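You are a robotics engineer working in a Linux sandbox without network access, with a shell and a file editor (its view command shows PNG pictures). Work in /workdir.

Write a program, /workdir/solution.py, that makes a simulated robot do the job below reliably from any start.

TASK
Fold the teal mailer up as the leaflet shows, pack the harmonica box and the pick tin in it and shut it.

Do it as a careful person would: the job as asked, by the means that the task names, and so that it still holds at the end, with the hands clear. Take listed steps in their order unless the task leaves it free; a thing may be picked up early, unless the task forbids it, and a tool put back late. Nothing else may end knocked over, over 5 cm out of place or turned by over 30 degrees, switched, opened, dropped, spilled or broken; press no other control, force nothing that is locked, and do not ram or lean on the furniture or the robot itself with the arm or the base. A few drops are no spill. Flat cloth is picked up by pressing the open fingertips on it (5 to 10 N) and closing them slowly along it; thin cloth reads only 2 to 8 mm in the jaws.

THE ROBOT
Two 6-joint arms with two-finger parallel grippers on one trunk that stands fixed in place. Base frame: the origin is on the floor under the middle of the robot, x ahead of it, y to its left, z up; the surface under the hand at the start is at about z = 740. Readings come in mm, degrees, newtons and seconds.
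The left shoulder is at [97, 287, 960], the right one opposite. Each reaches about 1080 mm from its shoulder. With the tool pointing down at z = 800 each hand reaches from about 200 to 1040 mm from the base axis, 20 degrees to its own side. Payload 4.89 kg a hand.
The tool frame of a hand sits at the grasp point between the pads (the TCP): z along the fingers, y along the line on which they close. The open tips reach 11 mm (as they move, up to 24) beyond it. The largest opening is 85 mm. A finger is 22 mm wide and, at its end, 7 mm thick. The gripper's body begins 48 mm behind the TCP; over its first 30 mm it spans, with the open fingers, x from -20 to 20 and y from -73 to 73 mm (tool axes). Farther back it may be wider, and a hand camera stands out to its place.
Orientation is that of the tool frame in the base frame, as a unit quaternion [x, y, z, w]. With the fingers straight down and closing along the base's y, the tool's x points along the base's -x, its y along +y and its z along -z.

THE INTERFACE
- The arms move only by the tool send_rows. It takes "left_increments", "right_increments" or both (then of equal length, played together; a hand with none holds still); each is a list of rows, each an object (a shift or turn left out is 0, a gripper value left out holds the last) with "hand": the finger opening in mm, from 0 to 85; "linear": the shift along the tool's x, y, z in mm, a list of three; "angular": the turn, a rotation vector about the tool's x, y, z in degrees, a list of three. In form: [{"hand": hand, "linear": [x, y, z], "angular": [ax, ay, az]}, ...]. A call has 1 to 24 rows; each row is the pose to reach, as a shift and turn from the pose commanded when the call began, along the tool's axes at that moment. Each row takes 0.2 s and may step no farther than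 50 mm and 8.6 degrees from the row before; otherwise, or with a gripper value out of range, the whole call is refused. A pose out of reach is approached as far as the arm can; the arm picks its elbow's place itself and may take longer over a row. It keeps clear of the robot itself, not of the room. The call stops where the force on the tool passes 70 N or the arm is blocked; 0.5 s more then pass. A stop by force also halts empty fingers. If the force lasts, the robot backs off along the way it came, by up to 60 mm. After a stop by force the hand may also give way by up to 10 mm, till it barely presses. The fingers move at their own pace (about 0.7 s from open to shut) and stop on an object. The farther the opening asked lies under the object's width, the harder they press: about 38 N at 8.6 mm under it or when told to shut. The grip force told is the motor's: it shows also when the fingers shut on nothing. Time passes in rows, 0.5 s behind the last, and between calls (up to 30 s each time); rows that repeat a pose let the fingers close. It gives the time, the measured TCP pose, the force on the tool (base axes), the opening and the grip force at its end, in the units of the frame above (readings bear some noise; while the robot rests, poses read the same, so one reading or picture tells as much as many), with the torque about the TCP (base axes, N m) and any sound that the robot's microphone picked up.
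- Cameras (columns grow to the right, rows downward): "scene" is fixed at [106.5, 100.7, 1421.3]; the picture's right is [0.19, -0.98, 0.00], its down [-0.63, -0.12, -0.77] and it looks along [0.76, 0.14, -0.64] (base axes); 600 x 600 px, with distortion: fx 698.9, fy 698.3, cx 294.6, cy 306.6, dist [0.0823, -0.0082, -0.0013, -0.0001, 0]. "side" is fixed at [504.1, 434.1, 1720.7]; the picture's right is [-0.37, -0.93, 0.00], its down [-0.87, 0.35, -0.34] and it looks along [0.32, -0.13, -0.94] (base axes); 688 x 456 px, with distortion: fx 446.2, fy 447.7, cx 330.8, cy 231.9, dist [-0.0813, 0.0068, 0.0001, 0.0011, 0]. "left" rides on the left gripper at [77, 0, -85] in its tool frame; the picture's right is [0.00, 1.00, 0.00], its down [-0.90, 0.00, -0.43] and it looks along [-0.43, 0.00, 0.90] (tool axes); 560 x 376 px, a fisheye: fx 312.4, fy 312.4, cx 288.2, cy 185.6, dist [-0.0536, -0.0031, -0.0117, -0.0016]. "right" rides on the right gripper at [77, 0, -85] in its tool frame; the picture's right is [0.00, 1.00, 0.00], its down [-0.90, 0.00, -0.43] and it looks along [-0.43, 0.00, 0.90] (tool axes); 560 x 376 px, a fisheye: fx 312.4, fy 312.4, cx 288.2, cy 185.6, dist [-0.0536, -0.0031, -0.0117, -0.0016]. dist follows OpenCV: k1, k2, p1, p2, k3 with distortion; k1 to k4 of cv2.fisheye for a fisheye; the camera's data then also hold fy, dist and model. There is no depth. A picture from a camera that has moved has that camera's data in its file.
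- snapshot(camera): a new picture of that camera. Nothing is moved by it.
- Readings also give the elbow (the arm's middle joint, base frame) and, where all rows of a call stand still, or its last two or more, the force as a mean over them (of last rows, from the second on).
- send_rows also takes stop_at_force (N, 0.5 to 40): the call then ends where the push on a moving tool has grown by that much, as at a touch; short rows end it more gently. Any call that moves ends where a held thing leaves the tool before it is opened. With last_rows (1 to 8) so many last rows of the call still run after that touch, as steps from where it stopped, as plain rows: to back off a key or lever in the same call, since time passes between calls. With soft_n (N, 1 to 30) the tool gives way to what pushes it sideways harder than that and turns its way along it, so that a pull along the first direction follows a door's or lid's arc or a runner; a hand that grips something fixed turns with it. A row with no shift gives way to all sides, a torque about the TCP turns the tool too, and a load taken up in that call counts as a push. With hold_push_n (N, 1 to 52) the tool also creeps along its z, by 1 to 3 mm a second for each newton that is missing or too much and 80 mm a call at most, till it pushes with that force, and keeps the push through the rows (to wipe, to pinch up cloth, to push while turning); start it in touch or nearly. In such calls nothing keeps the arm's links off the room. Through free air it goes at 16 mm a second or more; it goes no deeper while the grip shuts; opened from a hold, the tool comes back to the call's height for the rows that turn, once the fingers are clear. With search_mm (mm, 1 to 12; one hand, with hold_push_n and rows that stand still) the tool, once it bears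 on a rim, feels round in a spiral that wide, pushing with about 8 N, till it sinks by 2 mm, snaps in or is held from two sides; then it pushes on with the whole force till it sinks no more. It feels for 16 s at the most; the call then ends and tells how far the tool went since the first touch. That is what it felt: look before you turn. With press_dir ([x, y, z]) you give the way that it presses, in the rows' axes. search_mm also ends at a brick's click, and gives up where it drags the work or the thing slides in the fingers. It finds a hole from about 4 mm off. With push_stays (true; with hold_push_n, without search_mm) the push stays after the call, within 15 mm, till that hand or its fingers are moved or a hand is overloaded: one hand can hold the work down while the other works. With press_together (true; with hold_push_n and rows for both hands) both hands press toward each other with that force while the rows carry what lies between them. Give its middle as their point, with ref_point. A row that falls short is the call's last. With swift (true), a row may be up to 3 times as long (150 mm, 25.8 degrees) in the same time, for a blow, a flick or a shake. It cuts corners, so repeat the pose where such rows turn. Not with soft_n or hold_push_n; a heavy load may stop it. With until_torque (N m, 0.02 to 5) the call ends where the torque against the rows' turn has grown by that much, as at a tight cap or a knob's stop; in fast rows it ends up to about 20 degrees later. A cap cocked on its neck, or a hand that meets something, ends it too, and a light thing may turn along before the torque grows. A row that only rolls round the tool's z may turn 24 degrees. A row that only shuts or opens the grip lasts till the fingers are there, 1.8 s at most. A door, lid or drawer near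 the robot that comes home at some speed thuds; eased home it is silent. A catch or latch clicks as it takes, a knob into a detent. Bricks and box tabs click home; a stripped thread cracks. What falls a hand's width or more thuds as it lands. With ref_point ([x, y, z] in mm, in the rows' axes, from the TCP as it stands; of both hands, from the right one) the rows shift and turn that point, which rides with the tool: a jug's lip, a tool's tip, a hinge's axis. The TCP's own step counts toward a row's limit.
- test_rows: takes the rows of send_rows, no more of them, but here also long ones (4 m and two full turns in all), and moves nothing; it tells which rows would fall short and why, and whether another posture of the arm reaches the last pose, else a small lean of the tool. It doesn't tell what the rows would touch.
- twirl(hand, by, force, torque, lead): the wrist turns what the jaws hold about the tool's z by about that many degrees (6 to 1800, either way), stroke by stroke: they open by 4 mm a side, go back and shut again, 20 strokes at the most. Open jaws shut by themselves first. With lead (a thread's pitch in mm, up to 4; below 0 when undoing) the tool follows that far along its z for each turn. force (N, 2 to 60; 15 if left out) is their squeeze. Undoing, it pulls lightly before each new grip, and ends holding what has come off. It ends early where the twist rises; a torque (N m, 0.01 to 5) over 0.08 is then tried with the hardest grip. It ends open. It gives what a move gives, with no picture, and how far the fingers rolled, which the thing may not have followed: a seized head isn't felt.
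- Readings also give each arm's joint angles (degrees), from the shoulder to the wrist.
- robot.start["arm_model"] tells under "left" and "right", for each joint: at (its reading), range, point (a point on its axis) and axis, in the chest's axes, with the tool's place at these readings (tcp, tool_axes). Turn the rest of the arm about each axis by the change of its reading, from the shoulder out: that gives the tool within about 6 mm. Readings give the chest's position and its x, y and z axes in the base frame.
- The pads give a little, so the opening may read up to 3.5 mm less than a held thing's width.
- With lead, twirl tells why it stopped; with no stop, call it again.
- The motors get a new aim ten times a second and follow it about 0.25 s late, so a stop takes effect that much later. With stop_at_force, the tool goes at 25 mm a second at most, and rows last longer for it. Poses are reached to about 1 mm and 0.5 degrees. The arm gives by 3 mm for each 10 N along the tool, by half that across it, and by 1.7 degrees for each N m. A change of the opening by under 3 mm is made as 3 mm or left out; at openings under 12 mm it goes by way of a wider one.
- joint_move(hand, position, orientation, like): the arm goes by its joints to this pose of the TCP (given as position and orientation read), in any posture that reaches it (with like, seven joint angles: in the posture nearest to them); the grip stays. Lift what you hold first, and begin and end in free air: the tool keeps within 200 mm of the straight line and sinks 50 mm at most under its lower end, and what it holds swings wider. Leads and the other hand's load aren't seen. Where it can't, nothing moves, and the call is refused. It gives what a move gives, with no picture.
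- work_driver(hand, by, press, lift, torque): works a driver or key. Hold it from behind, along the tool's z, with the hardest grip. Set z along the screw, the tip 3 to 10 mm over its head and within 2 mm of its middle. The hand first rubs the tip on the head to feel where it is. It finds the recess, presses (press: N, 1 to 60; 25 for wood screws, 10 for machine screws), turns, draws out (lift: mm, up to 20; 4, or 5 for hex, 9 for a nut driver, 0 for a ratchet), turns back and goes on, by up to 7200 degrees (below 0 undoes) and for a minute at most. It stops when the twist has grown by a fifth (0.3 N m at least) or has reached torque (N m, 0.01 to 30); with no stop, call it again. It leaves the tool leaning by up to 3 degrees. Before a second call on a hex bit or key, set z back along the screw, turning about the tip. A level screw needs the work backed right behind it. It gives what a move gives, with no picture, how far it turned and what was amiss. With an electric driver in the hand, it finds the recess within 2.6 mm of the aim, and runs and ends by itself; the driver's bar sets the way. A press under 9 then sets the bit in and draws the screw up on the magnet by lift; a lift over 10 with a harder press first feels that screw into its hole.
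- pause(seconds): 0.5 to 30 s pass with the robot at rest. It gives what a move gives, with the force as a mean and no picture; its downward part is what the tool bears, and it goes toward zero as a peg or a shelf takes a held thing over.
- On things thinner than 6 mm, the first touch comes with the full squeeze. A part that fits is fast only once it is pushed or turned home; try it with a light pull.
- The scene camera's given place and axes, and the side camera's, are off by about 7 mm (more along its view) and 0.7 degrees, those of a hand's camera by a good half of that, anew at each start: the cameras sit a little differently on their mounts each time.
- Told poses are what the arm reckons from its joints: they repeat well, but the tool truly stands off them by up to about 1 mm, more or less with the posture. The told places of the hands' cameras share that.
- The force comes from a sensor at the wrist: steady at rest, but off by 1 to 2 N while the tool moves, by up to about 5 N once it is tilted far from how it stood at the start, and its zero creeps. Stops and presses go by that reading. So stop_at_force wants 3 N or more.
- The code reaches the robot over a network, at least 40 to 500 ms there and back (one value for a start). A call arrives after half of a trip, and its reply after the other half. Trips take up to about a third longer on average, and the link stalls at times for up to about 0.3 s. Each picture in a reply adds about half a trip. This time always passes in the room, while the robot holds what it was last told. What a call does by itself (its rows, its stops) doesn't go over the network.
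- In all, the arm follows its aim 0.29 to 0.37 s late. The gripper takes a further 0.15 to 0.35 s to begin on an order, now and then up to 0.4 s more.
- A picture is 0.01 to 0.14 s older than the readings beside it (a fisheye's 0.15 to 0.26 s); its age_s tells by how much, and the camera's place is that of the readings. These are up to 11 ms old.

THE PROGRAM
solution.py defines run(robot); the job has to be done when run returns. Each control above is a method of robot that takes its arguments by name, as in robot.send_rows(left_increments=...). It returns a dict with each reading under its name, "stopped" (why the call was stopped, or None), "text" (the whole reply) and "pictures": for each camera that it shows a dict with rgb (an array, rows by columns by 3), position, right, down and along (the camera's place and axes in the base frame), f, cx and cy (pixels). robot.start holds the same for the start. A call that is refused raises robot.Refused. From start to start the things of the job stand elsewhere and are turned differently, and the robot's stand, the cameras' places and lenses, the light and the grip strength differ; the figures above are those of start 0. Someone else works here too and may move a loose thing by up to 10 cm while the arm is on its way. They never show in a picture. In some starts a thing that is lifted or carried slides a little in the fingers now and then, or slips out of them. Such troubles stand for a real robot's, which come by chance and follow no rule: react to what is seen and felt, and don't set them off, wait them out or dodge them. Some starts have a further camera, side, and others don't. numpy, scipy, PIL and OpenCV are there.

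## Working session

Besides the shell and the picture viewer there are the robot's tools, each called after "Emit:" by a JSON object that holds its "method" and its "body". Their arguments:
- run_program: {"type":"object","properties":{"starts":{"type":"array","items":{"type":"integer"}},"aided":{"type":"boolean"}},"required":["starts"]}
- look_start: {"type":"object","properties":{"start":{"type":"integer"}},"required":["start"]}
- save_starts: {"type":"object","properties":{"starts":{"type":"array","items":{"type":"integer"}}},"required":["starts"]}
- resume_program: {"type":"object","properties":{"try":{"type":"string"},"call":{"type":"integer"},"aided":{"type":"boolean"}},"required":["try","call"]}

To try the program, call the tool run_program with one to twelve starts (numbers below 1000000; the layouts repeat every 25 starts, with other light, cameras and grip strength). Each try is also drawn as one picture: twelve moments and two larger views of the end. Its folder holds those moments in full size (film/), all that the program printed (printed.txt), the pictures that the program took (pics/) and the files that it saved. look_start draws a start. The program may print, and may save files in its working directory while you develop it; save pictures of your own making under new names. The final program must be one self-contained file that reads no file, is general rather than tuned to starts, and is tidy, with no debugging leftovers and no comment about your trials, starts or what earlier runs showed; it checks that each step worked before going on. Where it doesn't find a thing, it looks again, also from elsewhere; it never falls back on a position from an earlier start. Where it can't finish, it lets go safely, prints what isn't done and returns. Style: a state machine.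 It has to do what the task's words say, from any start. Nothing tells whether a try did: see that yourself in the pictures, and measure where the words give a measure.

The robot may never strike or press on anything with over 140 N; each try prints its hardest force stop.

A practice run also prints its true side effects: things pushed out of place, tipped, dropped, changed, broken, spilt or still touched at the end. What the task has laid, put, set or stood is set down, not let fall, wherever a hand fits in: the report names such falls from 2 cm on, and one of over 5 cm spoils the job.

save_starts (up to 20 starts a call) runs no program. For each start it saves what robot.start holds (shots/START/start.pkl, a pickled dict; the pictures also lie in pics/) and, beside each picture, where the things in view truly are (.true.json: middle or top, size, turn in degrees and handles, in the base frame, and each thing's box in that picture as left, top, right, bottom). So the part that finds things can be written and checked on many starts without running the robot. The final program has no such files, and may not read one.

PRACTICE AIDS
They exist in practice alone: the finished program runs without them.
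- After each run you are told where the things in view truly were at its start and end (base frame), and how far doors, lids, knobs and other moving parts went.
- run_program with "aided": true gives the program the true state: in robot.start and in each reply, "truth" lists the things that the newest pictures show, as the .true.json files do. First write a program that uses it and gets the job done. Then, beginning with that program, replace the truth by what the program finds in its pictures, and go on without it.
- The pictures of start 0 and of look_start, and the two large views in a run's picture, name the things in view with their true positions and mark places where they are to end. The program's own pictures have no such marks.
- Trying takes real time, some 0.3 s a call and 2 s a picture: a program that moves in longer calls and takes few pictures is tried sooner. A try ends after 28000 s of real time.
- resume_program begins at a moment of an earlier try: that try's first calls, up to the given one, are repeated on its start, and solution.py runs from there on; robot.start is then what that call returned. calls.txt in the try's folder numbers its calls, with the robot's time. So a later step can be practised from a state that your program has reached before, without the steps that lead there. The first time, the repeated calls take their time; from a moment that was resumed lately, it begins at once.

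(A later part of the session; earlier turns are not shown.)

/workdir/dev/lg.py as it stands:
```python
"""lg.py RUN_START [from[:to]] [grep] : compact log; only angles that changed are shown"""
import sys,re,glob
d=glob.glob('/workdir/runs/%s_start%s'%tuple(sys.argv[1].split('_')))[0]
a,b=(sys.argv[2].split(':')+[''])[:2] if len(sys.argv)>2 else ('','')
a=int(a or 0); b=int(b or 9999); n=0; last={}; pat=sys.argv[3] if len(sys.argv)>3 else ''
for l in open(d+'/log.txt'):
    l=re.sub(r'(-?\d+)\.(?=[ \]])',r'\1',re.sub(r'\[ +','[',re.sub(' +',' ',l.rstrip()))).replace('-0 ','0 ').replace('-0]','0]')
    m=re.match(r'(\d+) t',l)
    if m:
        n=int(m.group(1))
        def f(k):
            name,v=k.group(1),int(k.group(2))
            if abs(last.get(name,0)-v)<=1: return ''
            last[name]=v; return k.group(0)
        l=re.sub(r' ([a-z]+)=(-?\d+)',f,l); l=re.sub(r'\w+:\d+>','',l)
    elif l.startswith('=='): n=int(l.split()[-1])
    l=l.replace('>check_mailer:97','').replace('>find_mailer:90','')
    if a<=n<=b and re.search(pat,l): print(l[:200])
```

View /workdir/runs/025_start13/film.png

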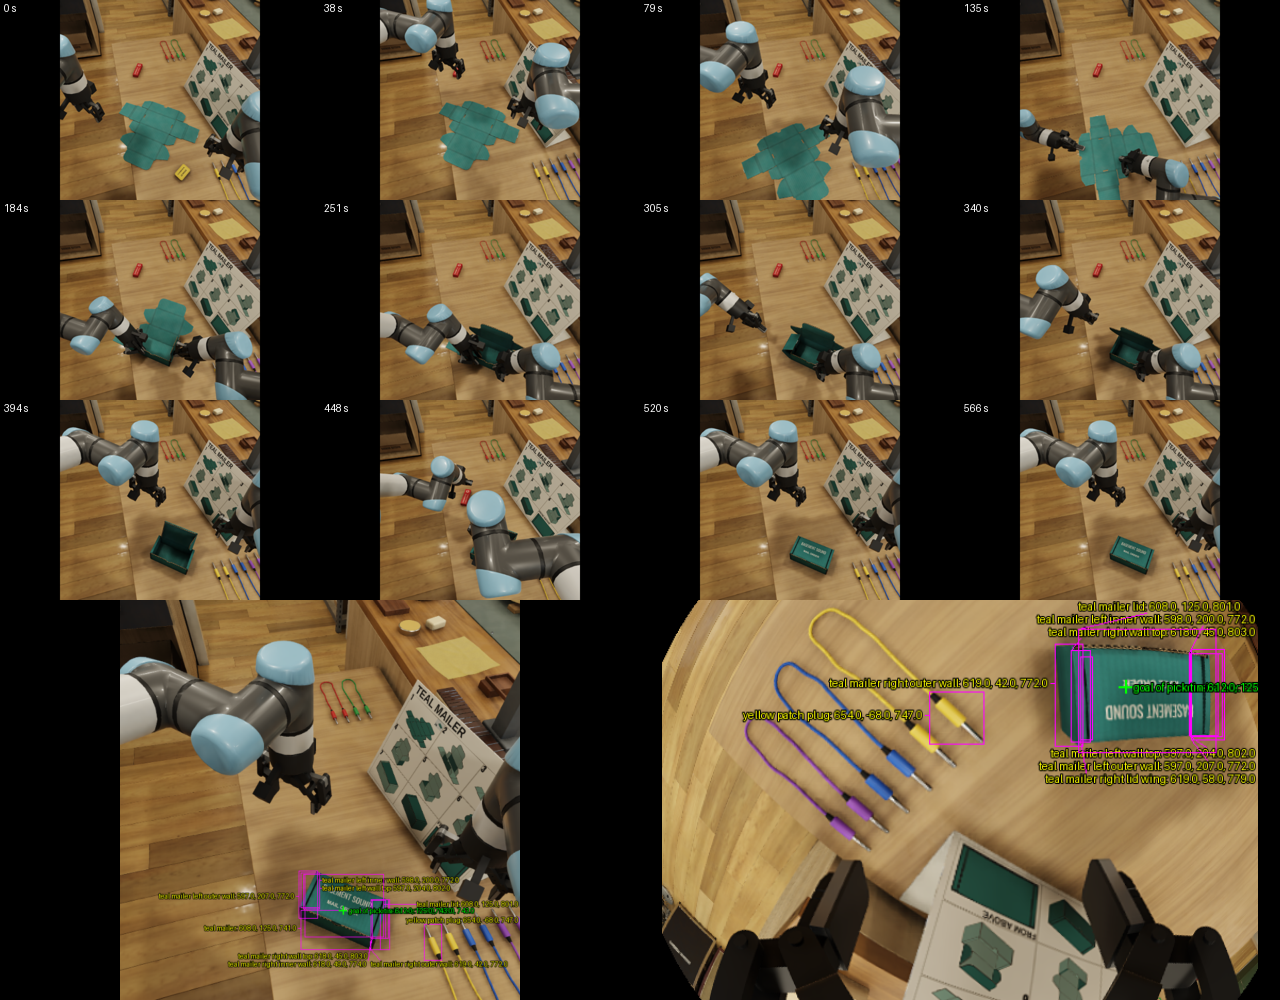

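```bash
cd /workdir; python3 dev/lg.py 025_13 105:300 | cut -c1-170
```

```text
105 t221 raise_back:435 box[-1 0 2] y0 t0 L[3 -3 8] R[-1 1 0] w2.8/0.0
106 t227 raise_back:436 box[-1 0 2] y0 t0 L[2 -4 9] R[-1 1 1] w2.8/0.0 b=87 l=8
107 t228 raise_back:436 box[-1 0 2] y0 t0 L[3 -4 9] R[0 1 1] w2.8/0.0
 see raise_back:439>check_mailer:101 True 0.98 err[0.2 1.6] y0.1 moved 2.6 b=88/87 l=6/8 t=3/0 0.3s
== change_hands side 1 call 110
111 t234 change_hands:447 box[-1 0 2] y0 t0 L[2 -3 7] R[0 1 1] w2.8/0.0
112 t237 hold_at:176 box[-2 1 2] y0 t0 L[-3 -2 6] R[0 0 2] w2.8/0.0
 see hold_at:177>check_mailer:101 True 1.00 err[-0.8 -2.8] y-0.9 moved 4.0 b=89/87 0.3s
116 t246 change_hands:450 box[-2 1 2] y0 t0 L[-2 -2 6] R[0 1 1] w2.8/24.8
117 t248 pinch_front:156 box[-2 0 2] y0 t0 L[-2 -3 7] R[1 2 1] w2.8/2.8
118 t251 change_hands:452 box[-2 0 2] y0 t0 L[-2 -2 -1] R[0 2 1] w24.8/2.8
119 t252 change_hands:453 box[-2 0 2] y0 t0 L[-2 -2 -2] R[1 1 1] w24.8/2.8
 see change_hands:454>check_mailer:101 True 0.98 err[-0.6 -2.9] y-0.2 moved 3.3 0.2s
== fold_ears side -1 call 122
123 t259 fold_ears:348 box[-2 0 2] y0 t0 L[-2 -3 -1] R[0 1 1] w0.0/2.8
124 t264 fold_ears:351 box[-2 0 2] y0 t0 L[-3 -3 -1] R[0 0 1] w0.0/2.8 lfe=87
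125 t270 fold_ears:351 box[-2 0 2] y0 t0 L[-2 -3 -2] R[0 0 1] w0.0/2.8 b=89
 see fold_ears:355>check_mailer:101 True 0.99 err[-0.7 1.5] y0.3 moved 1.1 lfe=86/87 lbe=86/0 0.3s
== raise_side side -1 call 128
129 t274 raise_side:373 box[-2 0 2] y0 t0 L[-3 -3 -2] R[0 0 1] w0.0/2.8
130 t278 raise_side:374 box[-2 1 2] y0 t0 L[-3 -2 0] R[1 0 2] w0.0/2.8 lfe=89 lbe=89 lo=88 lt=6 li=5
131 t280 raise_side:377 box[-2 1 2] y0 t0 L[-3 -2 -1] R[1 0 1] w0.0/2.8
 see raise_side:379>check_mailer:101 True 0.98 err[-1 0] y1.0 moved 1.3 lo=87/88 lt=36/5 0.4s
== roll_side side -1 call 134
135 t283 roll_side:389 box[-2 1 2] y0 t0 L[-2 -3 -1] R[1 0 1] w0.0/2.8 lt=4 li=3
136 t285 roll_side:390 box[-2 1 2] y0 t0 L[-4 -3 -1] R[3 1 1] w30.0/2.8 lo=90 lt=12 li=9
137 t288 roll_side:391 box[2 3 2] y-2 t0 L[-15 -3 31] R[9 2 0] w30.0/3.2 lt=99 li=48
138 t292 roll_side:393 box[2 3 3] y-2 t1 L[-1 0 2] R[1 1 1] w18.8/3.2 lt=95 li=67 stopped in row 3 (left hand): the held thing left the tool;
139 t293 roll_side:393 box[2 3 2] y-2 t1 L[-2 -3 37] R[2 1 -1] w19.2/2.8 li=65
140 t295 roll_side:394 box[2 3 2] y-2 t1 L[6 -2 35] R[0 0 -1] w18.4/3.2
141 t296 roll_side:395 box[2 3 2] y-2 t1 L[6 -2 35] R[-1 -1 0] w18.4/3.2
!! SETBACK the doubled wall reads 18.4 mm
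142 t298 let_go:188 box[2 3 3] y-2 t2 L[0 -3 32] R[0 2 3] w38.0/3.2 lt=92 li=61
143 t300 let_go:195 box[1 3 2] y-1 t0 L[0 0 0] R[0 1 0] w38.0/2.8 b=87 lfe=87
== review_side side -1 call 143
144 t304 review_side:423 box[1 3 2] y-1 t1 L[-3 -3 -2] R[0 1 1] w0.0/2.8 lt=55 li=36
 see review_side:424>check_mailer:101 True 0.98 err[-0.3 -0.5] y1.6 moved 3.7 lfe=88/87 lbe=0/89 lo=60/89 lt=0/55 li=72/36 0.7s
== raise_side side -1 call 147
148 t311 raise_side:367 box[1 3 2] y-1 t1 L[-3 -4 -1] R[1 1 1] w0.0/2.8 lfe=89 lo=87
 see raise_side:379>check_mailer:101 True 0.97 err[-0.6 -0.6] y1.5 moved 3.8 lo=88/87 lt=84/55 0.4s
== roll_side side -1 call 151
152 t315 roll_side:389 box[1 3 2] y-2 t1 L[-2 -3 -1] R[1 1 0] w0.0/2.8 lo=85
153 t317 roll_side:390 box[1 3 2] y-1 t1 L[-2 -2 -1] R[0 1 1] w30.0/2.8 lbe=87 lo=74
154 t320 roll_side:391 box[4 3 3] y-2 t2 L[-16 -4 33] R[5 0 4] w30.0/3.2 lbe=89 lo=89 lt=90 li=63
155 t322 roll_side:393 box[4 3 3] y-2 t2 L[3 -3 30] R[4 0 4] w19.2/3.2 li=76
156 t324 roll_side:394 box[4 3 3] y-3 t2 L[8 -1 30] R[2 0 4] w14.0/3.2 lt=73 li=100
157 t326 roll_side:395 box[4 3 3] y-2 t2 L[4 -3 32] R[3 2 2] w10.0/3.2 lt=70 li=110
158 t328 roll_side:398 box[3 4 4] y-2 t3 L[2 -6 27] R[1 2 6] w19.6/3.2 f=87 lt=77 li=102
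159 t330 roll_side:399 box[1 3 2] y-1 t1 L[1 0 0] R[1 0 1] w19.6/2.8 f=89
== press_tab side -1 call 159
160 t333 press_tab:405 box[1 3 2] y-1 t1 L[-1 -1 -1] R[0 0 1] w0.0/2.8 lt=79 li=100
161 t335 press_tab:407 box[1 3 3] y-1 t0 L[0 0 -1] R[0 0 0] w0.0/2.8 lt=95 li=84 click
162 t337 press_tab:410 box[1 3 2] y-1 t0 L[0 0 0] R[1 0 0] w0.0/2.8 b=89 l=13
 see press_tab:412>check_mailer:101 True 0.96 err[-0.4 0.1] y1.4 moved 3.2 lo=90/90 0.3s
== fold_tuck side -1 call 165
 see fold_tuck:461>check_mailer:101 True 0.99 err[-0.4 0.3] y1.3 moved 3.1 l=14/13 t=-2/-1 0.4s
169 t347 fold_tuck:464 box[1 3 2] y-1 t0 L[0 1 1] R[0 1 0] w40.0/2.8
170 t349 fold_tuck:465 box[0 2 2] y-1 t1 L[-1 2 1] R[2 0 0] w3.2/3.2 t=-3
171 t353 fold_tuck:467 box[1 1 2] y-1 t0 L[-3 3 4] R[3 -2 0] w3.2/2.8 b=91 l=-26 t=62
172 t355 fold_tuck:469 box[1 3 3] y-1 t0 L[0 2 0] R[0 0 1] w40.0/2.8 t=58
173 t359 fold_tuck:470 box[1 3 3] y-1 t0 L[-2 -4 -2] R[1 0 0] w40.0/2.8
 see fold_tuck:472>check_mailer:101 True 1.00 err[-0.3 1.3] y0.8 moved 2.2 l=-23/-26 t=55/58 0.5s
== fold_wings side -1 call 176
177 t366 roll_wing:481 box[1 3 2] y-2 t1 L[-4 -4 -1] R[2 1 0] w44.0/3.2 l=-23 lw=141
178 t368 roll_wing:483 box[0 2 3] y-1 t1 L[-4 -3 -1] R[2 0 1] w6.4/3.2 l=-27 lw=172
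179 t369 fold_wings:493 box[2 1 4] y0 t2 L[-2 -3 0] R[1 0 1] w6.4/30.0 l=-25
180 t372 fold_wings:495 box[2 1 5] y1 t3 L[-3 -3 0] R[1 0 0] w6.4/44.0
181 t376 roll_wing:481 box[3 -1 6] y1 t5 L[-3 -3 -1] R[2 0 1] w6.4/44.0 l=-23 rw=136
182 t378 roll_wing:483 box[3 -3 7] y-1 t4 L[-4 -5 0] R[3 3 1] w6.4/6.4 rw=172
183 t383 fold_wings:497 box[3 -3 7] y-1 t4 L[-4 -5 0] R[3 2 0] w6.4/6.4
184 t385 fold_wings:499 box[2 3 3] y-1 t2 L[-2 -4 -1] R[1 1 0] w20.0/20.0 lw=148 rw=148
185 t387 fold_wings:499 box[3 6 1] y-1 t0 L[-2 -3 -2] R[0 1 1] w44.0/44.0 lw=104 rw=102
186 t389 fold_wings:501 box[3 6 1] y-1 t0 L[-2 -3 -2] R[0 0 0] w44.0/44.0
187 t394 hover:67 box[3 6 1] y-1 t0 L[0 1 0] R[-1 -1 1] w85.2/85.2
 see fold_wings:503>find_mailer:94 True 0.99 err[-0.3 -0.9] y0.3 moved 7.2 l=-20/-23 t=54/57 lw=102/104 rw=103/102 0.3s
== pack_tin side -1 call 190
 see pick tin False ['0.00', '0.00'] err[0.9 0.2 8 ] y0.0 t0
193 t400 hover:67 box[0 -1 1] y0 t0 L[0 0 0] R[0 0 0] w85.2/85.2
 see pick tin True ['0.00', '0.97'] err[0.6 -1.4 8 ] y1.1 t0
196 t405 approach:203 box[0 -1 1] y0 t0 L[0 1 0] R[-1 -1 1] w85.2/85.2
 see pick tin True ['0.99'] err[0.2 -1.4 8 ] y0.0 t0
198 t408 pick:221 box[0 -1 1] y0 t0 L[0 0 0] R[0 0 1] w85.2/85.2
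199 t411 pick:222 box[0 -1 1] y0 t0 L[0 1 0] R[0 -1 1] w85.2/61.2
 see pack:514>check_mailer:101 True 0.99 err[-1.4 -0.6] y-0.6 moved 1.2 0.1s
203 t418 pack:524 box[-1 -1 1] y-1 t0 L[0 0 0] R[0 0 1] w85.2/61.2
204 t420 pack:527 box[-1 -1 1] y-1 t0 L[0 0 0] R[0 0 2] w85.2/61.2 stopped in row 5 (right hand): the force on the tool changed
205 t422 pack:529 box[-2 0 1] y-1 t0 L[0 0 0] R[0 0 1] w85.2/66.0
206 t424 pack:530 box[-2 0 1] y-1 t0 L[0 0 0] R[0 0 0] w85.2/66.0
 see pick tin True ['0.90'] err[0.5 -2.6 8 ] y3.4 t0
208 t427 pack:535 box[-2 0 1] y-1 t0 L[0 1 0] R[0 -1 1] w85.2/66.0
== fetch_harmonica side -1 call 208
 see harmonica box False ['0.00', '0.00'] err[997 579 10] y18.0 t0
211 t432 hover:67 box[-2 0 1] y-1 t0 L[0 -1 0] R[-1 0 0] w85.2/66.0
 see harmonica box True ['0.96', '0.98'] err[0.6 2.2 10 ] y-0.2 t0
214 t437 approach:203 box[-2 0 1] y-1 t0 L[1 2 2] R[0 0 0] w85.2/66.0
 see harmonica box True ['0.99'] err[0.8 2.4 10 ] y-0.0 t0
216 t441 drag:228 box[-2 0 1] y-1 t0 L[0 2 1] R[0 0 1] w0.0/66.0
217 t446 drag:236 box[-2 0 1] y-1 t0 L[0 2 1] R[0 0 1] w0.0/66.0
218 t448 fetch_harmonica:558 box[-2 0 1] y-1 t0 L[1 2 1] R[0 0 0] w0.0/66.0
 see harmonica box True ['0.97', '0.98'] err[1.4 2.4 10 ] y0.1 t0
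== pack_harmonica side -1 call 220
221 t452 hover:67 box[-2 0 1] y-1 t0 L[1 2 1] R[0 0 1] w0.0/85.2
222 t456 approach:203 box[-2 0 1] y-1 t0 L[0 0 0] R[0 0 1] w85.2/85.2
 see harmonica box True ['0.98'] err[-0.2 2.3 10 ] y0.1 t0
224 t460 pick:221 box[-2 0 1] y-1 t0 L[1 0 0] R[0 0 1] w59.2/85.2
225 t462 pick:222 box[-2 0 1] y-1 t0 L[1 0 0] R[-1 0 1] w32.4/85.2
 see pack:514>check_mailer:101 True 0.99 err[-0.2 -0.4] y0.9 moved 2.2 0.1s
229 t470 pack:524 box[0 0 1] y1 t0 L[-1 0 0] R[0 0 0] w32.4/85.2
230 t471 pack:524 box[0 0 1] y1 t0 L[0 -1 0] R[0 0 1] w32.4/85.2
231 t474 pack:527 box[0 0 1] y1 t0 L[0 0 1] R[-1 0 0] w32.4/85.2 stopped in row 8 (left hand): the force on the tool changed
232 t475 pack:529 box[0 0 1] y1 t0 L[0 -1 0] R[0 0 0] w38.4/85.2
233 t478 pack:530 box[0 0 1] y1 t0 L[0 1 0] R[0 0 1] w38.4/85.2
 see harmonica box True ['0.95'] err[2.9 0.6 10 ] y-1.1 t0
235 t480 pack:535 box[0 0 1] y1 t0 L[1 1 0] R[0 0 1] w38.4/85.2
== shut_lid side -1 call 235
236 t484 hover:67 box[0 0 1] y1 t0 L[1 0 0] R[0 -1 0] w85.2/85.2
 see shut_lid:569>find_mailer:94 True 0.98 err[-1.3 -0.4] y0.4 moved 1.2 l=-20/-23 t=54/57 lw=102/104 rw=103/102 0.6s
240 t492 shut_lid:572 box[-1 0 1] y0 t0 L[0 -1 0] R[1 1 1] w80.0/56.0
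241 t494 shut_lid:574 box[-1 0 1] y0 t0 L[0 -1 0] R[1 -1 14] w80.0/56.8
242 t497 shut_lid:575 box[-1 0 1] y0 t0 L[1 2 1] R[1 -1 14] w80.4/56.8 l=37
243 t499 shut_lid:576 box[-2 -2 2] y1 t0 L[-1 0 1] R[0 -1 14] w54.4/56.8
244 t501 shut_lid:579 box[-2 -2 1] y2 t0 L[1 -1 1] R[0 -1 13] w50.8/56.8 l=39 t=75
245 t503 shut_lid:579 box[-2 -2 1] y2 t0 L[1 -1 3] R[0 -1 14] w42.8/56.8 t=98
246 t505 shut_lid:579 box[-2 -2 1] y1 t0 L[0 -1 3] R[1 -1 14] w36.0/56.8 l=41 t=114
247 t509 shut_lid:580 box[-1 -1 1] y1 t0 L[0 0 2] R[-1 1 13] w44.4/56.8 l=61 t=109
248 t510 shut_lid:581 box[-2 -1 1] y1 t0 L[1 4 2] R[-1 1 13] w53.2/56.8
249 t514 shut_lid:583 box[-2 -1 1] y1 t0 L[0 1 0] R[-1 0 12] w52.8/56.8 l=92 t=88
250 t515 shut_lid:585 box[-2 -1 1] y1 t0 L[0 0 0] R[1 0 1] w52.8/56.0
251 t520 hover:67 box[-2 -1 1] y1 t0 L[1 0 -1] R[-1 -1 1] w85.2/85.2
 see shut_lid:588>find_mailer:94 True 0.98 err[-1.1 0.5] y0.0 moved 2.2 l=80/92 t=90/88 0.4s
!! SETBACK the lid has sprung open
255 t524 let_go:188 box[-1 0 1] y0 t0 L[1 0 -1] R[0 -1 1] w85.2/85.2
256 t525 let_go:188 box[-1 0 1] y0 t0 L[1 0 -1] R[-1 -1 0] w85.2/85.2
257 t527 let_go:195 box[-1 0 1] y0 t0 L[1 0 0] R[-1 0 0] w85.2/85.2
258 t528 let_go:195 box[-1 0 1] y0 t0 L[1 -1 0] R[-1 -1 1] w85.2/85.2
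== shut_lid side -1 call 258
259 t531 hover:67 box[-1 0 1] y0 t0 L[1 0 1] R[0 -1 1] w85.2/85.2
 see shut_lid:569>find_mailer:94 True 0.99 err[-1.4 0.2] y0.1 moved 0.5 l=89/92 0.5s
263 t539 shut_lid:572 box[-1 0 1] y0 t0 L[0 -1 1] R[1 0 1] w80.4/56.0
264 t541 shut_lid:574 box[-1 0 1] y0 t0 L[0 0 0] R[1 -2 14] w80.4/56.8
265 t543 shut_lid:575 box[-1 0 1] y0 t0 L[1 -1 0] R[1 -2 15] w80.4/56.8
266 t544 shut_lid:576 box[-1 0 1] y0 t0 L[0 -1 1] R[1 -3 15] w54.4/56.8
267 t546 shut_lid:579 box[-1 0 1] y0 t0 L[0 0 0] R[1 -2 14] w50.4/56.8
268 t548 shut_lid:579 box[-1 0 1] y0 t0 L[0 1 1] R[1 -2 15] w42.4/56.8
269 t550 shut_lid:579 box[-1 0 1] y0 t0 L[1 1 1] R[1 -2 14] w34.4/56.8
270 t552 shut_lid:580 box[-1 0 1] y0 t0 L[0 2 1] R[1 -2 15] w34.4/56.8
271 t554 shut_lid:581 box[-1 0 1] y0 t0 L[1 1 0] R[1 -2 14] w52.4/56.8
272 t557 shut_lid:583 box[-1 0 1] y0 t0 L[0 0 0] R[1 -2 14] w52.4/56.8
273 t558 shut_lid:585 box[-1 0 1] y0 t0 L[0 0 0] R[0 0 1] w52.4/56.0
274 t564 hover:67 box[-1 0 1] y0 t0 L[1 -1 0] R[0 -1 1] w85.2/85.2
 see shut_lid:588>find_mailer:94 True 0.99 err[-1.2 0.1] y-0.1 moved 0.2 l=91/92 t=90/88 0.3s
```

```bash
cd /workdir; python3 dev/lg.py 025_17 45:95 | cut -c1-170; echo; python3 dev/lg.py 025_21 55:125 | cut -c1-170
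```

```text
46 t83 crease_back:318 box[-1 1 2] y0 t0 L[0 -3 -4] R[1 -3 -1] w30.4/0.0
47 t85 pinch_front:156 box[-1 1 2] y0 t0 L[0 -3 -4] R[1 -4 -1] w2.9/0.0
48 t86 crease_back:325 box[-1 1 2] y0 t0 L[-1 -3 -4] R[2 -4 9] w2.9/0.0
49 t92 crease_back:326 box[-2 22 40] y0 t58 L[-2 -3 0] R[2 -3 10] w2.9/0.0 b=57
50 t94 crease_back:328 box[-2 23 40] y0 t56 L[0 -1 -2] R[1 -3 -1] w2.9/0.0 b=55
51 t97 crease_back:329 box[-1 1 2] y-1 t0 L[0 -3 -3] R[1 -3 -1] w2.9/0.0 b=40
 see crease_back:331>check_mailer:101 True 1.00 err[-1.5 -0.1] y-0.3 moved 0.7 b=40/40 0.4s
== fold_ears side 1 call 54
55 t104 hold_at:176 box[-1 3 2] y0 t0 L[-2 -1 3] R[-2 -2 -1] w3.2/0.0 f=89
 see hold_at:177>check_mailer:101 True 0.99 err[-0.5 2.2] y0.0 moved 0.9 b=39/39 0.2s
59 t109 fold_ears:348 box[-1 3 2] y0 t0 L[-1 0 4] R[-2 -3 -1] w3.2/0.0
60 t114 fold_ears:351 box[-1 2 2] y0 t0 L[-2 -1 3] R[-2 -3 -1] w3.2/0.0 rfe=88
61 t120 fold_ears:351 box[-1 2 2] y0 t0 L[-1 -1 3] R[-3 -2 -1] w2.9/0.0 rbe=62
 see fold_ears:355>check_mailer:101 True 0.99 err[0.4 1.1] y-0.0 moved 1.8 rfe=86/88 rbe=65/62 0.2s
== raise_side side 1 call 64
65 t124 raise_side:373 box[-1 3 1] y0 t0 L[-3 -1 2] R[-2 -3 -1] w3.2/0.0 f=50
66 t128 raise_side:374 box[-1 3 2] y0 t0 L[-1 -1 3] R[-1 -2 0] w3.2/0.0 f=61 b=36 rbe=86 ro=86 rt=7 ri=6
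67 t130 raise_side:377 box[-1 3 1] y0 t0 L[-1 2 4] R[-1 -3 0] w3.2/0.0 f=91 rt=5 ri=4
 see raise_side:379>check_mailer:101 True 0.98 err[1 0.6] y-0.3 moved 3.0 ro=91/87 rt=1/5 0.5s
== roll_side side 1 call 70
71 t133 roll_side:389 box[-1 2 1] y0 t0 L[-1 1 4] R[-1 -3 -1] w3.2/0.0
72 t134 roll_side:390 box[-1 2 1] y0 t0 L[-1 1 5] R[0 -2 -1] w3.2/30.1 rfe=90 rbe=90 ro=90 rt=10 ri=8
73 t137 roll_side:391 box[-1 2 1] y0 t0 L[-1 -1 5] R[-1 0 1] w3.2/30.1 rbe=88 ro=88 rt=74 ri=82
74 t138 roll_side:393 box[-1 2 1] y0 t0 L[-1 0 4] R[-2 -1 0] w3.2/18.4 ri=98
75 t140 roll_side:394 box[0 1 2] y0 t0 L[2 0 4] R[-3 -1 0] w3.2/10.9 ro=90 rt=69 ri=110
76 t141 roll_side:395 box[0 1 2] y0 t0 L[2 -1 5] R[-4 0 0] w3.2/9.1 rbe=90 ri=112
77 t143 roll_side:398 box[0 1 1] y0 t0 L[2 -1 5] R[-1 1 1] w3.2/20.3 rt=67 ri=105
78 t144 roll_side:399 box[-1 2 1] y0 t0 L[1 0 4] R[0 0 0] w3.2/20.0 rfe=88 rbe=63 ro=55 rt=39 ri=64
== press_tab side 1 call 78
79 t147 press_tab:405 box[-1 2 2] y0 t0 L[1 0 5] R[-1 -1 -1] w3.2/0.0 ro=52 rt=41 ri=66
80 t149 press_tab:407 box[-1 2 2] y0 t0 L[0 0 4] R[-1 -1 -1] w3.2/0.0 ro=50
81 t151 press_tab:407 box[-1 2 2] y0 t0 L[0 -1 5] R[-1 -2 -1] w3.2/0.0
82 t153 press_tab:407 box[-1 2 2] y0 t0 L[-2 0 4] R[-1 -1 -1] w3.2/0.0
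83 t155 press_tab:410 box[-1 2 2] y0 t0 L[-2 0 5] R[-1 -1 -1] w3.2/0.0 rt=38 ri=61
 see press_tab:412>check_mailer:101 True 0.99 err[-1.4 0.7] y-0.2 moved 0.9 ro=52/50 0.3s
!! SETBACK the tab has not caught
87 t158 let_go:195 box[-1 2 2] y0 t0 L[0 -1 6] R[-1 -2 -1] w3.2/0.0
== review_side side 1 call 87
88 t161 review_side:423 box[-1 2 2] y0 t0 L[0 0 6] R[-2 -3 -1] w3.2/0.0
 see review_side:424>check_mailer:101 True 0.99 err[0.6 0.2] y-0.4 moved 2.4 rfe=88/88 rbe=67/62 ro=51/50 rt=87/38 ri=97/61 0.7s
== raise_side side 1 call 91
92 t167 raise_side:367 box[-1 2 2] y0 t0 L[-1 0 5] R[-1 -2 -1] w3.2/0.0 rbe=87 ro=87
 see raise_side:379>check_mailer:101 True 0.98 err[1.6 0.2] y-0.4 moved 3.3 ro=91/87 rt=-3/38 0.4s
== roll_side side 1 call 95

== raise_side side 1 call 56
57 t97 raise_side:373 box[-1 1 2] y0 t0 L[-2 -2 4] R[-2 0 -2] w3.2/0.0 f=48
58 t100 raise_side:374 box[-1 1 2] y0 t0 L[-1 0 4] R[0 0 0] w3.2/0.0 f=59 b=37 rbe=86 ro=86 rt=7 ri=5
59 t102 raise_side:377 box[-1 2 1] y0 t0 L[-2 2 2] R[0 -1 0] w3.2/0.0 f=89
 see raise_side:379>check_mailer:101 True 0.98 err[2.3 -1.5] y-0.4 moved 4.8 ro=89/87 rt=12/6 0.3s
== roll_side side 1 call 62
63 t104 roll_side:389 box[2 1 1] y0 t0 L[-2 1 4] R[-1 0 0] w3.2/0.0 rbe=89 ro=90 rt=4 ri=3
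64 t105 roll_side:390 box[2 1 1] y0 t0 L[-4 1 4] R[1 1 -1] w3.2/30.4 rfe=90 rt=12 ri=9
65 t108 roll_side:391 box[1 1 2] y0 t0 L[-5 1 3] R[3 1 3] w2.9/31.4 rt=98 ri=53
66 t111 roll_side:393 box[2 1 1] y0 t0 L[-3 0 3] R[3 0 1] w2.9/20.8 rt=87 ri=78
67 t112 roll_side:394 box[2 1 1] y0 t0 L[-2 1 4] R[1 0 2] w2.9/15.4 rt=74 ri=98
68 t114 roll_side:395 box[1 1 1] y0 t0 L[-5 1 3] R[5 -1 4] w2.9/9.3 rt=70 ri=110
69 t115 roll_side:398 box[2 1 1] y0 t0 L[-3 1 3] R[0 1 0] w2.9/19.5 rt=77 ri=102
70 t116 roll_side:399 box[2 1 1] y0 t0 L[-3 0 4] R[1 0 0] w2.9/19.5
== press_tab side 1 call 70
71 t119 press_tab:405 box[2 0 2] y0 t0 L[-1 1 4] R[0 0 -1] w3.2/0.0 rt=79 ri=100
72 t121 press_tab:407 box[2 0 1] y0 t0 L[-1 1 3] R[0 0 -1] w3.2/0.0 rt=84 ri=96 click
73 t123 press_tab:410 box[2 0 2] y0 t0 L[0 1 3] R[0 0 -1] w3.2/0.0
 see press_tab:412>check_mailer:101 True 0.99 err[1.3 0.5] y0.3 moved 1.2 ro=88/90 0.3s
== raise_back side 1 call 76
77 t127 hold_at:176 box[2 0 2] y0 t0 L[-2 1 1] R[0 -1 -1] w2.9/0.0
 see hold_at:177>check_mailer:101 True 0.99 err[0.2 1.4] y-0.1 moved 2.3 b=37/37 0.3s
81 t132 raise_back:435 box[2 0 2] y0 t0 L[-1 0 3] R[-1 -3 -2] w2.9/0.0
82 t139 raise_back:436 box[3 -1 2] y0 t1 L[0 1 3] R[-1 -2 -2] w2.9/0.0 b=77 l=8
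83 t140 raise_back:436 box[3 -1 2] y0 t0 L[0 1 4] R[-2 -2 -1] w2.9/0.0
 see raise_back:439>check_mailer:101 True 0.98 err[1.6 -0.1] y-0.1 moved 1.3 b=78/77 l=7/8 t=3/0 0.3s
!! SETBACK the back wall does not stay up
87 t143 let_go:195 box[3 -1 2] y0 t0 L[-1 1 1] R[-1 -3 -2] w2.9/0.0
== raise_back side 1 call 87
88 t145 raise_back:435 box[3 -1 2] y0 t0 L[1 1 3] R[-1 -2 -2] w2.9/0.0
89 t150 raise_back:436 box[3 1 2] y0 t0 L[-2 0 3] R[-1 -1 -1] w2.9/0.0 b=88
 see raise_back:439>check_mailer:101 True 0.98 err[3.1 1.5] y-0.0 moved 0.8 b=88/88 l=8/8 t=3/1 0.4s
== change_hands side 1 call 92
93 t153 change_hands:447 box[3 1 2] y0 t0 L[-1 1 4] R[0 0 0] w2.9/0.0
94 t156 hold_at:176 box[2 1 2] y0 t0 L[-2 1 3] R[0 0 -1] w2.9/0.0
 see hold_at:177>check_mailer:101 True 1.00 err[0.4 -2.8] y-1.1 moved 3.9 b=89/88 0.3s
98 t162 change_hands:450 box[3 0 2] y0 t0 L[-1 1 3] R[0 0 -1] w2.9/25.0
99 t163 pinch_front:156 box[3 0 2] y0 t0 L[-1 1 4] R[-1 0 -1] w2.9/2.9
100 t165 change_hands:452 box[2 1 2] y0 t0 L[-1 1 -1] R[-1 0 -1] w25.0/2.9
101 t166 change_hands:453 box[2 0 2] y0 t0 L[-1 1 -1] R[-1 0 0] w25.0/2.9
 see change_hands:454>check_mailer:101 True 0.99 err[1.6 -1.7] y-0.6 moved 1.4 0.2s
== fold_ears side -1 call 104
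105 t171 fold_ears:348 box[2 0 2] y0 t0 L[-2 2 -1] R[0 0 -1] w0.0/2.9
106 t176 fold_ears:351 box[2 0 2] y0 t0 L[-2 2 -2] R[-1 1 -1] w0.0/2.9
107 t181 fold_ears:351 box[2 0 2] y0 t0 L[-2 2 -2] R[-1 0 -1] w0.0/2.9 lbe=84
 see fold_ears:355>check_mailer:101 True 0.99 err[1.8 -0.8] y-0.7 moved 0.5 lfe=86/0 lbe=88/84 0.2s
== raise_side side -1 call 110
111 t183 raise_side:373 box[2 1 2] y0 t0 L[-1 2 -2] R[-1 1 -1] w0.0/2.9 lfe=87
112 t187 raise_side:374 box[2 1 2] y0 t0 L[-2 1 0] R[0 0 -1] w0.0/2.9 lfe=89 lbe=89 lo=86 lt=6 li=5
113 t188 raise_side:377 box[2 1 2] y0 t1 L[-2 2 -1] R[0 -1 0] w0.0/2.9
 see raise_side:379>check_mailer:101 True 0.97 err[1.7 -0.2] y-0.3 moved 0.9 lo=97/86 lt=-0/5 0.4s
== roll_side side -1 call 116
117 t190 roll_side:389 box[2 1 2] y0 t1 L[-2 1 0] R[0 0 0] w0.0/2.9 lt=4 li=3
118 t192 roll_side:390 box[3 0 2] y0 t1 L[-3 1 -1] R[1 0 0] w30.1/2.9 lo=90 lt=9 li=6
119 t194 roll_side:391 box[5 1 2] y-2 t1 L[-14 -2 31] R[5 1 0] w30.4/3.2 lt=99 li=50
120 t195 roll_side:393 box[5 1 2] y-2 t1 L[1 -2 28] R[2 0 0] w19.8/3.2 lt=94 li=69
121 t197 roll_side:394 box[3 0 2] y-2 t1 L[10 -1 27] R[-3 0 0] w18.2/3.5
122 t198 roll_side:395 box[3 0 2] y-2 t1 L[10 -1 27] R[-4 0 0] w18.2/3.5 lt=92 li=71
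!! SETBACK the doubled wall reads 18.2 mm
123 t199 let_go:188 box[4 1 3] y-1 t1 L[3 -4 26] R[-1 3 1] w38.4/3.2 li=61
124 t202 let_go:195 box[2 0 2] y0 t0 L[0 0 1] R[0 1 0] w38.1/2.9 lfe=87
== review_side side -1 call 124
125 t205 review_side:423 box[2 0 2] y0 t0 L[-1 2 -1] R[0 0 0] w0.0/2.9 lbe=84 lt=52
 see review_side:424>check_mailer:101 True 0.98 err[2.2 -1.7] y-0.8 moved 1.3 lfe=88/87 lbe=-0/84 lo=58/89 lt=0/52 li=95/61 0.6s
```

```bash
cd /workdir; cat dev/build.py dev/ed.py dev/pc.py tmp/p1.py; cat src/c_vision.py
```

```text
"""build.py final | dev [stop=STATE] [resume=runs/NNN_startS:CALL]"""
import sys,glob,re,base64,os
parts=[open(f).read() for f in sorted(glob.glob('/workdir/src/*.py'))]
src=''.join(parts)
def dev(args):
    job=parts[-1]; states=re.findall(r'    def (\w+)\(self\):',job[job.index('# ---- states'):])
    s=src+open('/workdir/dev/shim.py').read()+'\n_STATES=%r\n_JOB_LINE=%d\n_SHIM_LINE=%d\n'%(states,''.join(parts[:-1]).count('\n'),src.count('\n'))
    for a in args:
        k,v=a.split('=')
        if k=='stop': s+='STOP_AT=%r\n'%(v if ',' not in v else (v.split(',')[0],int(v.split(',')[1])),)
        if k=='attempts': s+='ATTEMPTS=%s\n'%v
        if k=='resume':
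            d,c=v.split(':'); s+='RESUME=(%d,%r)\n'%(int(c),base64.b64encode(open('/workdir/%s/state_%03d.pkl'%(d,int(c)),'rb').read()))
    return s
if __name__=='__main__':
    s=src if sys.argv[1]=='final' else dev(sys.argv[2:]); compile(s,'solution.py','exec'); open('/workdir/solution.py','w').write(s); print(sys.argv[1],s.count('\n'),'lines')
def rep(p,a,b):
    import glob
    p=glob.glob('/workdir/src/%s*.py'%p)[0] if len(p)==1 else p
    s=open(p).read(); assert s.count(a)==1,(a,s.count(a)); open(p,'w').write(s.replace(a,b))
def between(p,a,b,new):
    import glob
    p=glob.glob('/workdir/src/%s*.py'%p)[0] if len(p)==1 else p
    s=open(p).read(); assert s.count(a)==1,(a,s.count(a)); i=s.index(a); j=s.index(b,i+1); open(p,'w').write(s[:i]+new+s[j:])
import sys,glob
sys.path.insert(0,'/workdir/dev')
import model as MD, lib0
exec(''.join(open(f).read() for f in sorted(glob.glob('/workdir/src/*.py'))))
np.set_printoptions(precision=1,suppress=True,linewidth=200)
def ang(**k): return k
def gaps(M,w,a,lim=4):
    Q,names=MD.gcloud(w); z=apply(M,Q)[:,2]
    return 'pad%.0f body%.0f'%(z[names=='pad'].min(),z[names!='pad'].min()),MD.clear(M,w,MD.frames(a),lim)
exec(open('/workdir/dev/pc.py').read())
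for wall,k in (('front','fearL'),('back','bearL')):
    for a in (-19,0,60,110,150,172):
        print(wall,a,*gaps(ear_push(-1,wall,88 if wall=='back' else 90,a),0,{'back':88,'front':90,'lid':2,'fearL':85,k:max(a,0)}))
for a in (-19,0,60,110,135):
    print('R',a,*gaps(ear_push(1,'back',40,a),0,{'back':40,'front':90,'fearR':85,'bearR':max(a,0)}))
# ---------------------------------------------------------------- vision

CAMERAS = ("scene", "left", "right")
MOUNT_SPREAD = {"scene": (10, 1.0), "left": (5, 0.5), "right": (5, 0.5)}
PLACE_SPREAD = {"x": 10.0, "y": 10.0, "yaw": 5.0}
ITEM_HUES = {"yellow": (6, 30), "red": (-55, -14)}


def sample(image, pixels):
    """Bilinear samples of an image at a table of pixel places; 0 outside it."""
    pixels = pixels.astype(np.float32)
    return cv2.remap(image, pixels[..., 0], pixels[..., 1], cv2.INTER_LINEAR)


class View:
    """A picture with its lens, and its colours sorted against the colour of the wood."""

    def __init__(self, camera, picture, mounts):
        self.camera, self.lens, self.mounts = camera, picture, mounts
        self.told = frame(np.column_stack([picture[k] for k in ("right", "down", "along")]),
                          picture["position"])
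        self.rgb = cv2.GaussianBlur(np.asarray(picture["rgb"], np.float32), (0, 0), 0.7) + 1
        hue, saturation, value = cv2.split(cv2.cvtColor(self.rgb / 256, cv2.COLOR_RGB2HSV))
        red, green, blue = cv2.split(self.rgb)
        warm = (hue > 15) & (hue < 50) & (saturation > 0.15) & (value > 0.1)
        warm = warm if warm.any() else value > 0
        tint = wrap(hue - np.median(hue[warm]))
        lit = (saturation > 0.14) & (value > 0.25 * np.median(value[warm]))
        self.masks = {colour: lit & (tint > low) & (tint < high)
                      for colour, (low, high) in ITEM_HUES.items()}
        self.masks["teal"] = (hue > 135) & (hue < 190) & (saturation > 0.25) & (value > 0.05)
        self.wood = (lit & (tint > -14) & (tint < 6) & (saturation > 0.5 * np.median(saturation[warm]))
                     & (value > 0.35 * np.median(value[warm])))
        # These measures are 0 on wood, lit or shaded, and rise with the colour's share of a pixel.
        ratio = np.median((green - blue)[warm]) / max(np.median((red - green)[warm]), 1.0)
        yellow = green - blue - ratio * (red - green)
        self.measures = {"teal": green - np.median((green / red)[warm]) * red,
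                         "yellow": yellow, "red": -yellow}

    def pose(self, mounts=None):
        error = [(mounts or self.mounts)[self.camera, k] for k in range(6)]
        return self.told @ frame(rotation(error[3:]), error[:3])

    def project(self, points, mounts=None):
        x, y, z = np.moveaxis(apply(inverse(self.pose(mounts)), points), -1, 0)
        lens, k = self.lens, self.lens.get("dist", np.zeros(5))
        if lens.get("model") == "fisheye":
            radius = np.hypot(x, y) + 1e-9
            off_axis = np.arctan2(radius, z)
            seen, t = off_axis < 1.05, np.minimum(off_axis, 1.2)
            scale = t * (1 + t**2 * (k[0] + t**2 * (k[1] + t**2 * (k[2] + t**2 * k[3])))) / radius
            u, v = x * scale, y * scale
        else:
            a, b = np.clip(x / np.maximum(z, 1), -1, 1), np.clip(y / np.maximum(z, 1), -1, 1)
            r2 = a * a + b * b
            seen, scale = r2 < 1, 1 + r2 * (k[0] + r2 * (k[1] + r2 * k[4]))
            u = a * scale + 2 * k[2] * a * b + k[3] * (r2 + 2 * a * a)
            v = b * scale + 2 * k[3] * a * b + k[2] * (r2 + 2 * b * b)
        push = np.where(seen, 1.0, 1.5)
        return np.stack([lens["f"] * u * push + lens["cx"],
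                         lens.get("fy", lens["f"]) * v * push + lens["cy"]], -1)

    def ground(self, colour):
        """What shows where a thing of this colour is not, as opposed to what may hide it."""
        return self.wood if colour == "teal" else self.wood | self.masks["teal"]

    def evidence(self, colour):
        return self.masks[colour].astype(np.float32) - self.ground(colour)

    def silhouette(self, thing, state):
        mask, frames = np.zeros(self.wood.shape, np.uint8), thing.frames(state)
        for name, corners, outline in thing.parts(frames, self.pose()[:3, 3]):
            pixels = self.project(apply(frames[name], np.vstack([corners, outline[0]])))
            cv2.fillConvexPoly(mask, cv2.convexHull(np.int32(pixels * 8)), 1, shift=3)
        return mask

    def tally(self, thing, state):
        """Pixels that bear the state out, and pixels that speak against it."""
        inside = self.silhouette(thing, state)
        own = self.masks[thing.colour]
        near = cv2.dilate(inside, np.ones((25, 25), np.uint8)) > cv2.dilate(inside, None)
        core = cv2.erode(inside, None) > 0
        return vec((own & core).sum(), (self.ground(thing.colour) & core).sum() + (own & near).sum())

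    def edges(self, thing, state, reach):
        """Points on the thing's silhouette, with the colour edge found across each of them."""
        frames, covered = thing.frames(state), self.silhouette(thing, state).astype(np.float32)
        own, ground = np.float32(self.masks[thing.colour]), np.float32(self.ground(thing.colour))
        offsets = np.arange(-reach - 4, reach + 4.1, 0.5)
        for name, _, outline in thing.parts(frames, self.pose()[:3, 3]):
            pixels, ahead = self.project(apply(frames[name], outline))
            normals = (ahead - pixels)[:, ::-1] * (1, -1)
            normals /= np.linalg.norm(normals, axis=1, keepdims=True) + 1e-9
            normals *= np.sign(((pixels - pixels.mean(0)) * normals).sum(1))[:, None]
            lines = pixels[:, None] + offsets[:, None] * normals[:, None]
            free = sample(covered, lines[:, len(offsets) // 2 + 3:][:, :7]).max(1) < 0.5
            level = sample(self.measures[thing.colour], lines)
            fall = level[:, 6:-10] - level[:, 10:-6]
            fall *= (sample(own, lines)[:, 2:-14] > 0.5) & (sample(ground, lines)[:, 16:] > 0.5)
            best = fall.argmax(1)
            good = free & (fall.max(1) > 0.2 * np.abs(level).max(1)) & (fall.max(1) > 2)
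            weight = np.where(np.abs(np.arange(fall.shape[1]) - best[:, None]) <= 3,
                              np.maximum(fall - 0.5 * fall.max(1, keepdims=True), 0), 0)[good]
            if good.any():
                found = weight @ offsets[8:-8] / weight.sum(1)
                yield name, outline[0][good], pixels[good] + found[:, None] * normals[good], normals[good]


def agreement(thing, views, state=None):
    """The share of the telling pixels that bear the state out."""
    pro, contra = sum(view.tally(thing, state or thing.state) for view in views)
    return pro / (pro + contra + 30)


def refine(thing, views, spread, reaches=(9, 5, 3), mounts=()):
    """Fit the state's entries named in spread, and the named cameras' mounts, to the edges.

    Returns the number of edge points that fit and the uncertainty left in each entry.
    """
    spread = dict(spread)
    spread.update({(camera, k): MOUNT_SPREAD[camera][k // 3] for camera in mounts for k in range(6)})
    known = {**views[0].mounts, **thing.state}
    keys, sigma = list(spread), vec(*spread.values())
    prior = vec(*[known[key] for key in keys])
    change, centre = np.zeros(len(keys)), np.where([key in views[0].mounts for key in keys], -prior / sigma, 0)

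    def values(change):
        return {**known, **dict(zip(keys, prior + change * sigma))}

    def misses(change):
        state = values(change)
        frames = thing.frames(state)
        return np.concatenate([((view.project(np.vstack([apply(frames[name], points)
                                                         for name, points, *_ in parts]), state)
                                 - targets) * normals).sum(1) for view, parts, targets, normals in matches])

    for reach in reaches:
        matches = []
        for view in views:
            parts = list(view.edges(thing, thing.state, reach))
            if parts:
                matches.append((view, parts, *(np.vstack([part[k] for part in parts]) for k in (2, 3))))
        if not matches:
            return 0, spread
        miss = misses(change)
        slope = np.column_stack([(misses(change + 0.01 * row) - miss) / 0.01 for row in np.eye(len(keys))])
        step = np.zeros(len(keys))
        for width in np.geomspace(reach, reach / 4, 5):
            weight = 0.3 / (1 + ((miss + slope @ step) / width) ** 2) ** 2
            normal = slope.T @ (weight[:, None] * slope) + np.eye(len(keys))
            step = -np.linalg.solve(normal, slope.T @ (weight * miss) + change - centre)
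        change = change + step
        for key, value in zip(keys, prior + change * sigma):
            (views[0].mounts if key in views[0].mounts else thing.state)[key] = value
    doubt = np.sqrt(np.diag(np.linalg.inv(normal))) * sigma
    return int((np.abs(miss + slope @ step) < 1.5).sum()), dict(zip(keys, doubt))


def scan(thing, views, fold, angles):
    """Set a fold to the angle that the pictures favour; in doubt it stays as believed."""
    def merit(angle):
        pro, contra = sum(view.tally(thing, {**thing.state, fold: angle}) for view in views)
        return pro - contra

    believed = merit(thing.state[fold]) + 40
    merits = [merit(angle) for angle in angles]
    if max(merits) > believed:
        thing.state[fold] = float(angles[int(np.argmax(merits))])


def search(thing, views, area, yaws, height, cell):
    """Move the thing to where its silhouette best covers its colour.

    area is a pose on the table with the half sizes of the patch in which its origin may lie.
    """
    centre, *half = area
    margin = int((270 if isinstance(thing, Mailer) else 90) / cell)
    xs, ys = (np.arange(-int(h / cell) - margin, int(h / cell) + margin + 1) * cell for h in half)
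    grid = np.stack(np.broadcast_arrays(xs[None], ys[:, None], height), -1)
    maps = [sample(view.evidence(thing.colour), view.project(apply(centre, grid))) for view in views]
    origin, best = apply(inverse(centre), thing.pose()[:3, 3]), (-np.inf,)
    for yaw in yaws:
        frames, score = thing.frames({**thing.state, "yaw": yaw}), 0
        for view, evidence in zip(views, maps):
            eye = apply(inverse(centre), view.pose()[:3, 3])
            stamp = np.zeros((2 * margin + 1,) * 2, np.float32)
            for name, corners, _ in thing.parts(frames, view.pose()[:3, 3]):
                rays = apply(inverse(centre) @ frames[name], corners) - eye
                cast = eye + rays * (height - eye[2]) / np.minimum(rays[:, 2:], -1) - origin
                cv2.fillConvexPoly(stamp, cv2.convexHull(np.int32(cast[:, :2] / cell + margin + 0.5)), 1)
            score = score + cv2.matchTemplate(evidence, stamp, cv2.TM_CCORR)
        _, top, _, (column, row) = cv2.minMaxLoc(score)
        best = max(best, (top, yaw, xs[column + margin], ys[row + margin]))
    x, y, _ = apply(centre, (*best[2:], 0))
    thing.state.update(x=x, y=y, yaw=best[1])


def find_table_edge(views):
    """The near edge is the step in brightness that all views put on one line of the table's plane.

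    Returns a frame on that edge, with y into the table, and how far it stands out from other lines.
    """
    along, across = np.arange(-1100.0, -300.0, 4), np.arange(0.0, 400.0)
    grid = np.stack(np.broadcast_arrays(along[None] + 700, across[:, None], 0), -1)
    poses = [planar(0, 0, TABLE_YAW, TABLE_Z) @ planar(-700, 0, turn) for turn in range(-4, 5)]
    scores = np.zeros((len(poses), len(across) - 10))
    for view in views:
        light = np.log(view.rgb[..., 1])
        for pose, score in zip(poses, scores):
            pixels = view.project(apply(pose, grid))
            level, wood = sample(light, pixels), sample(view.wood.astype(np.float32), pixels)
            teal = sample(view.masks["teal"].astype(np.float32), pixels)
            usable = (wood[10:] > 0.9) & (level[:-10] > 0) & (teal[:-10] + teal[5:-5] == 0)
            step = np.clip(level[7:-3] - level[3:-7], -0.25, 0.25) * usable
            strength = np.abs(step.reshape(len(step), -1, 10).sum(2)).sum(1) / (usable.sum(1) + 20)
            score += np.log(strength + 0.02) / len(views)
    turn, row = np.unravel_index(scores.argmax(), scores.shape)
    rivals = scores[turn][np.abs(np.arange(scores.shape[1]) - row) > 25]
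    return poses[turn] @ shift(700, across[row + 5], 0), scores.max() - rivals.max()
```

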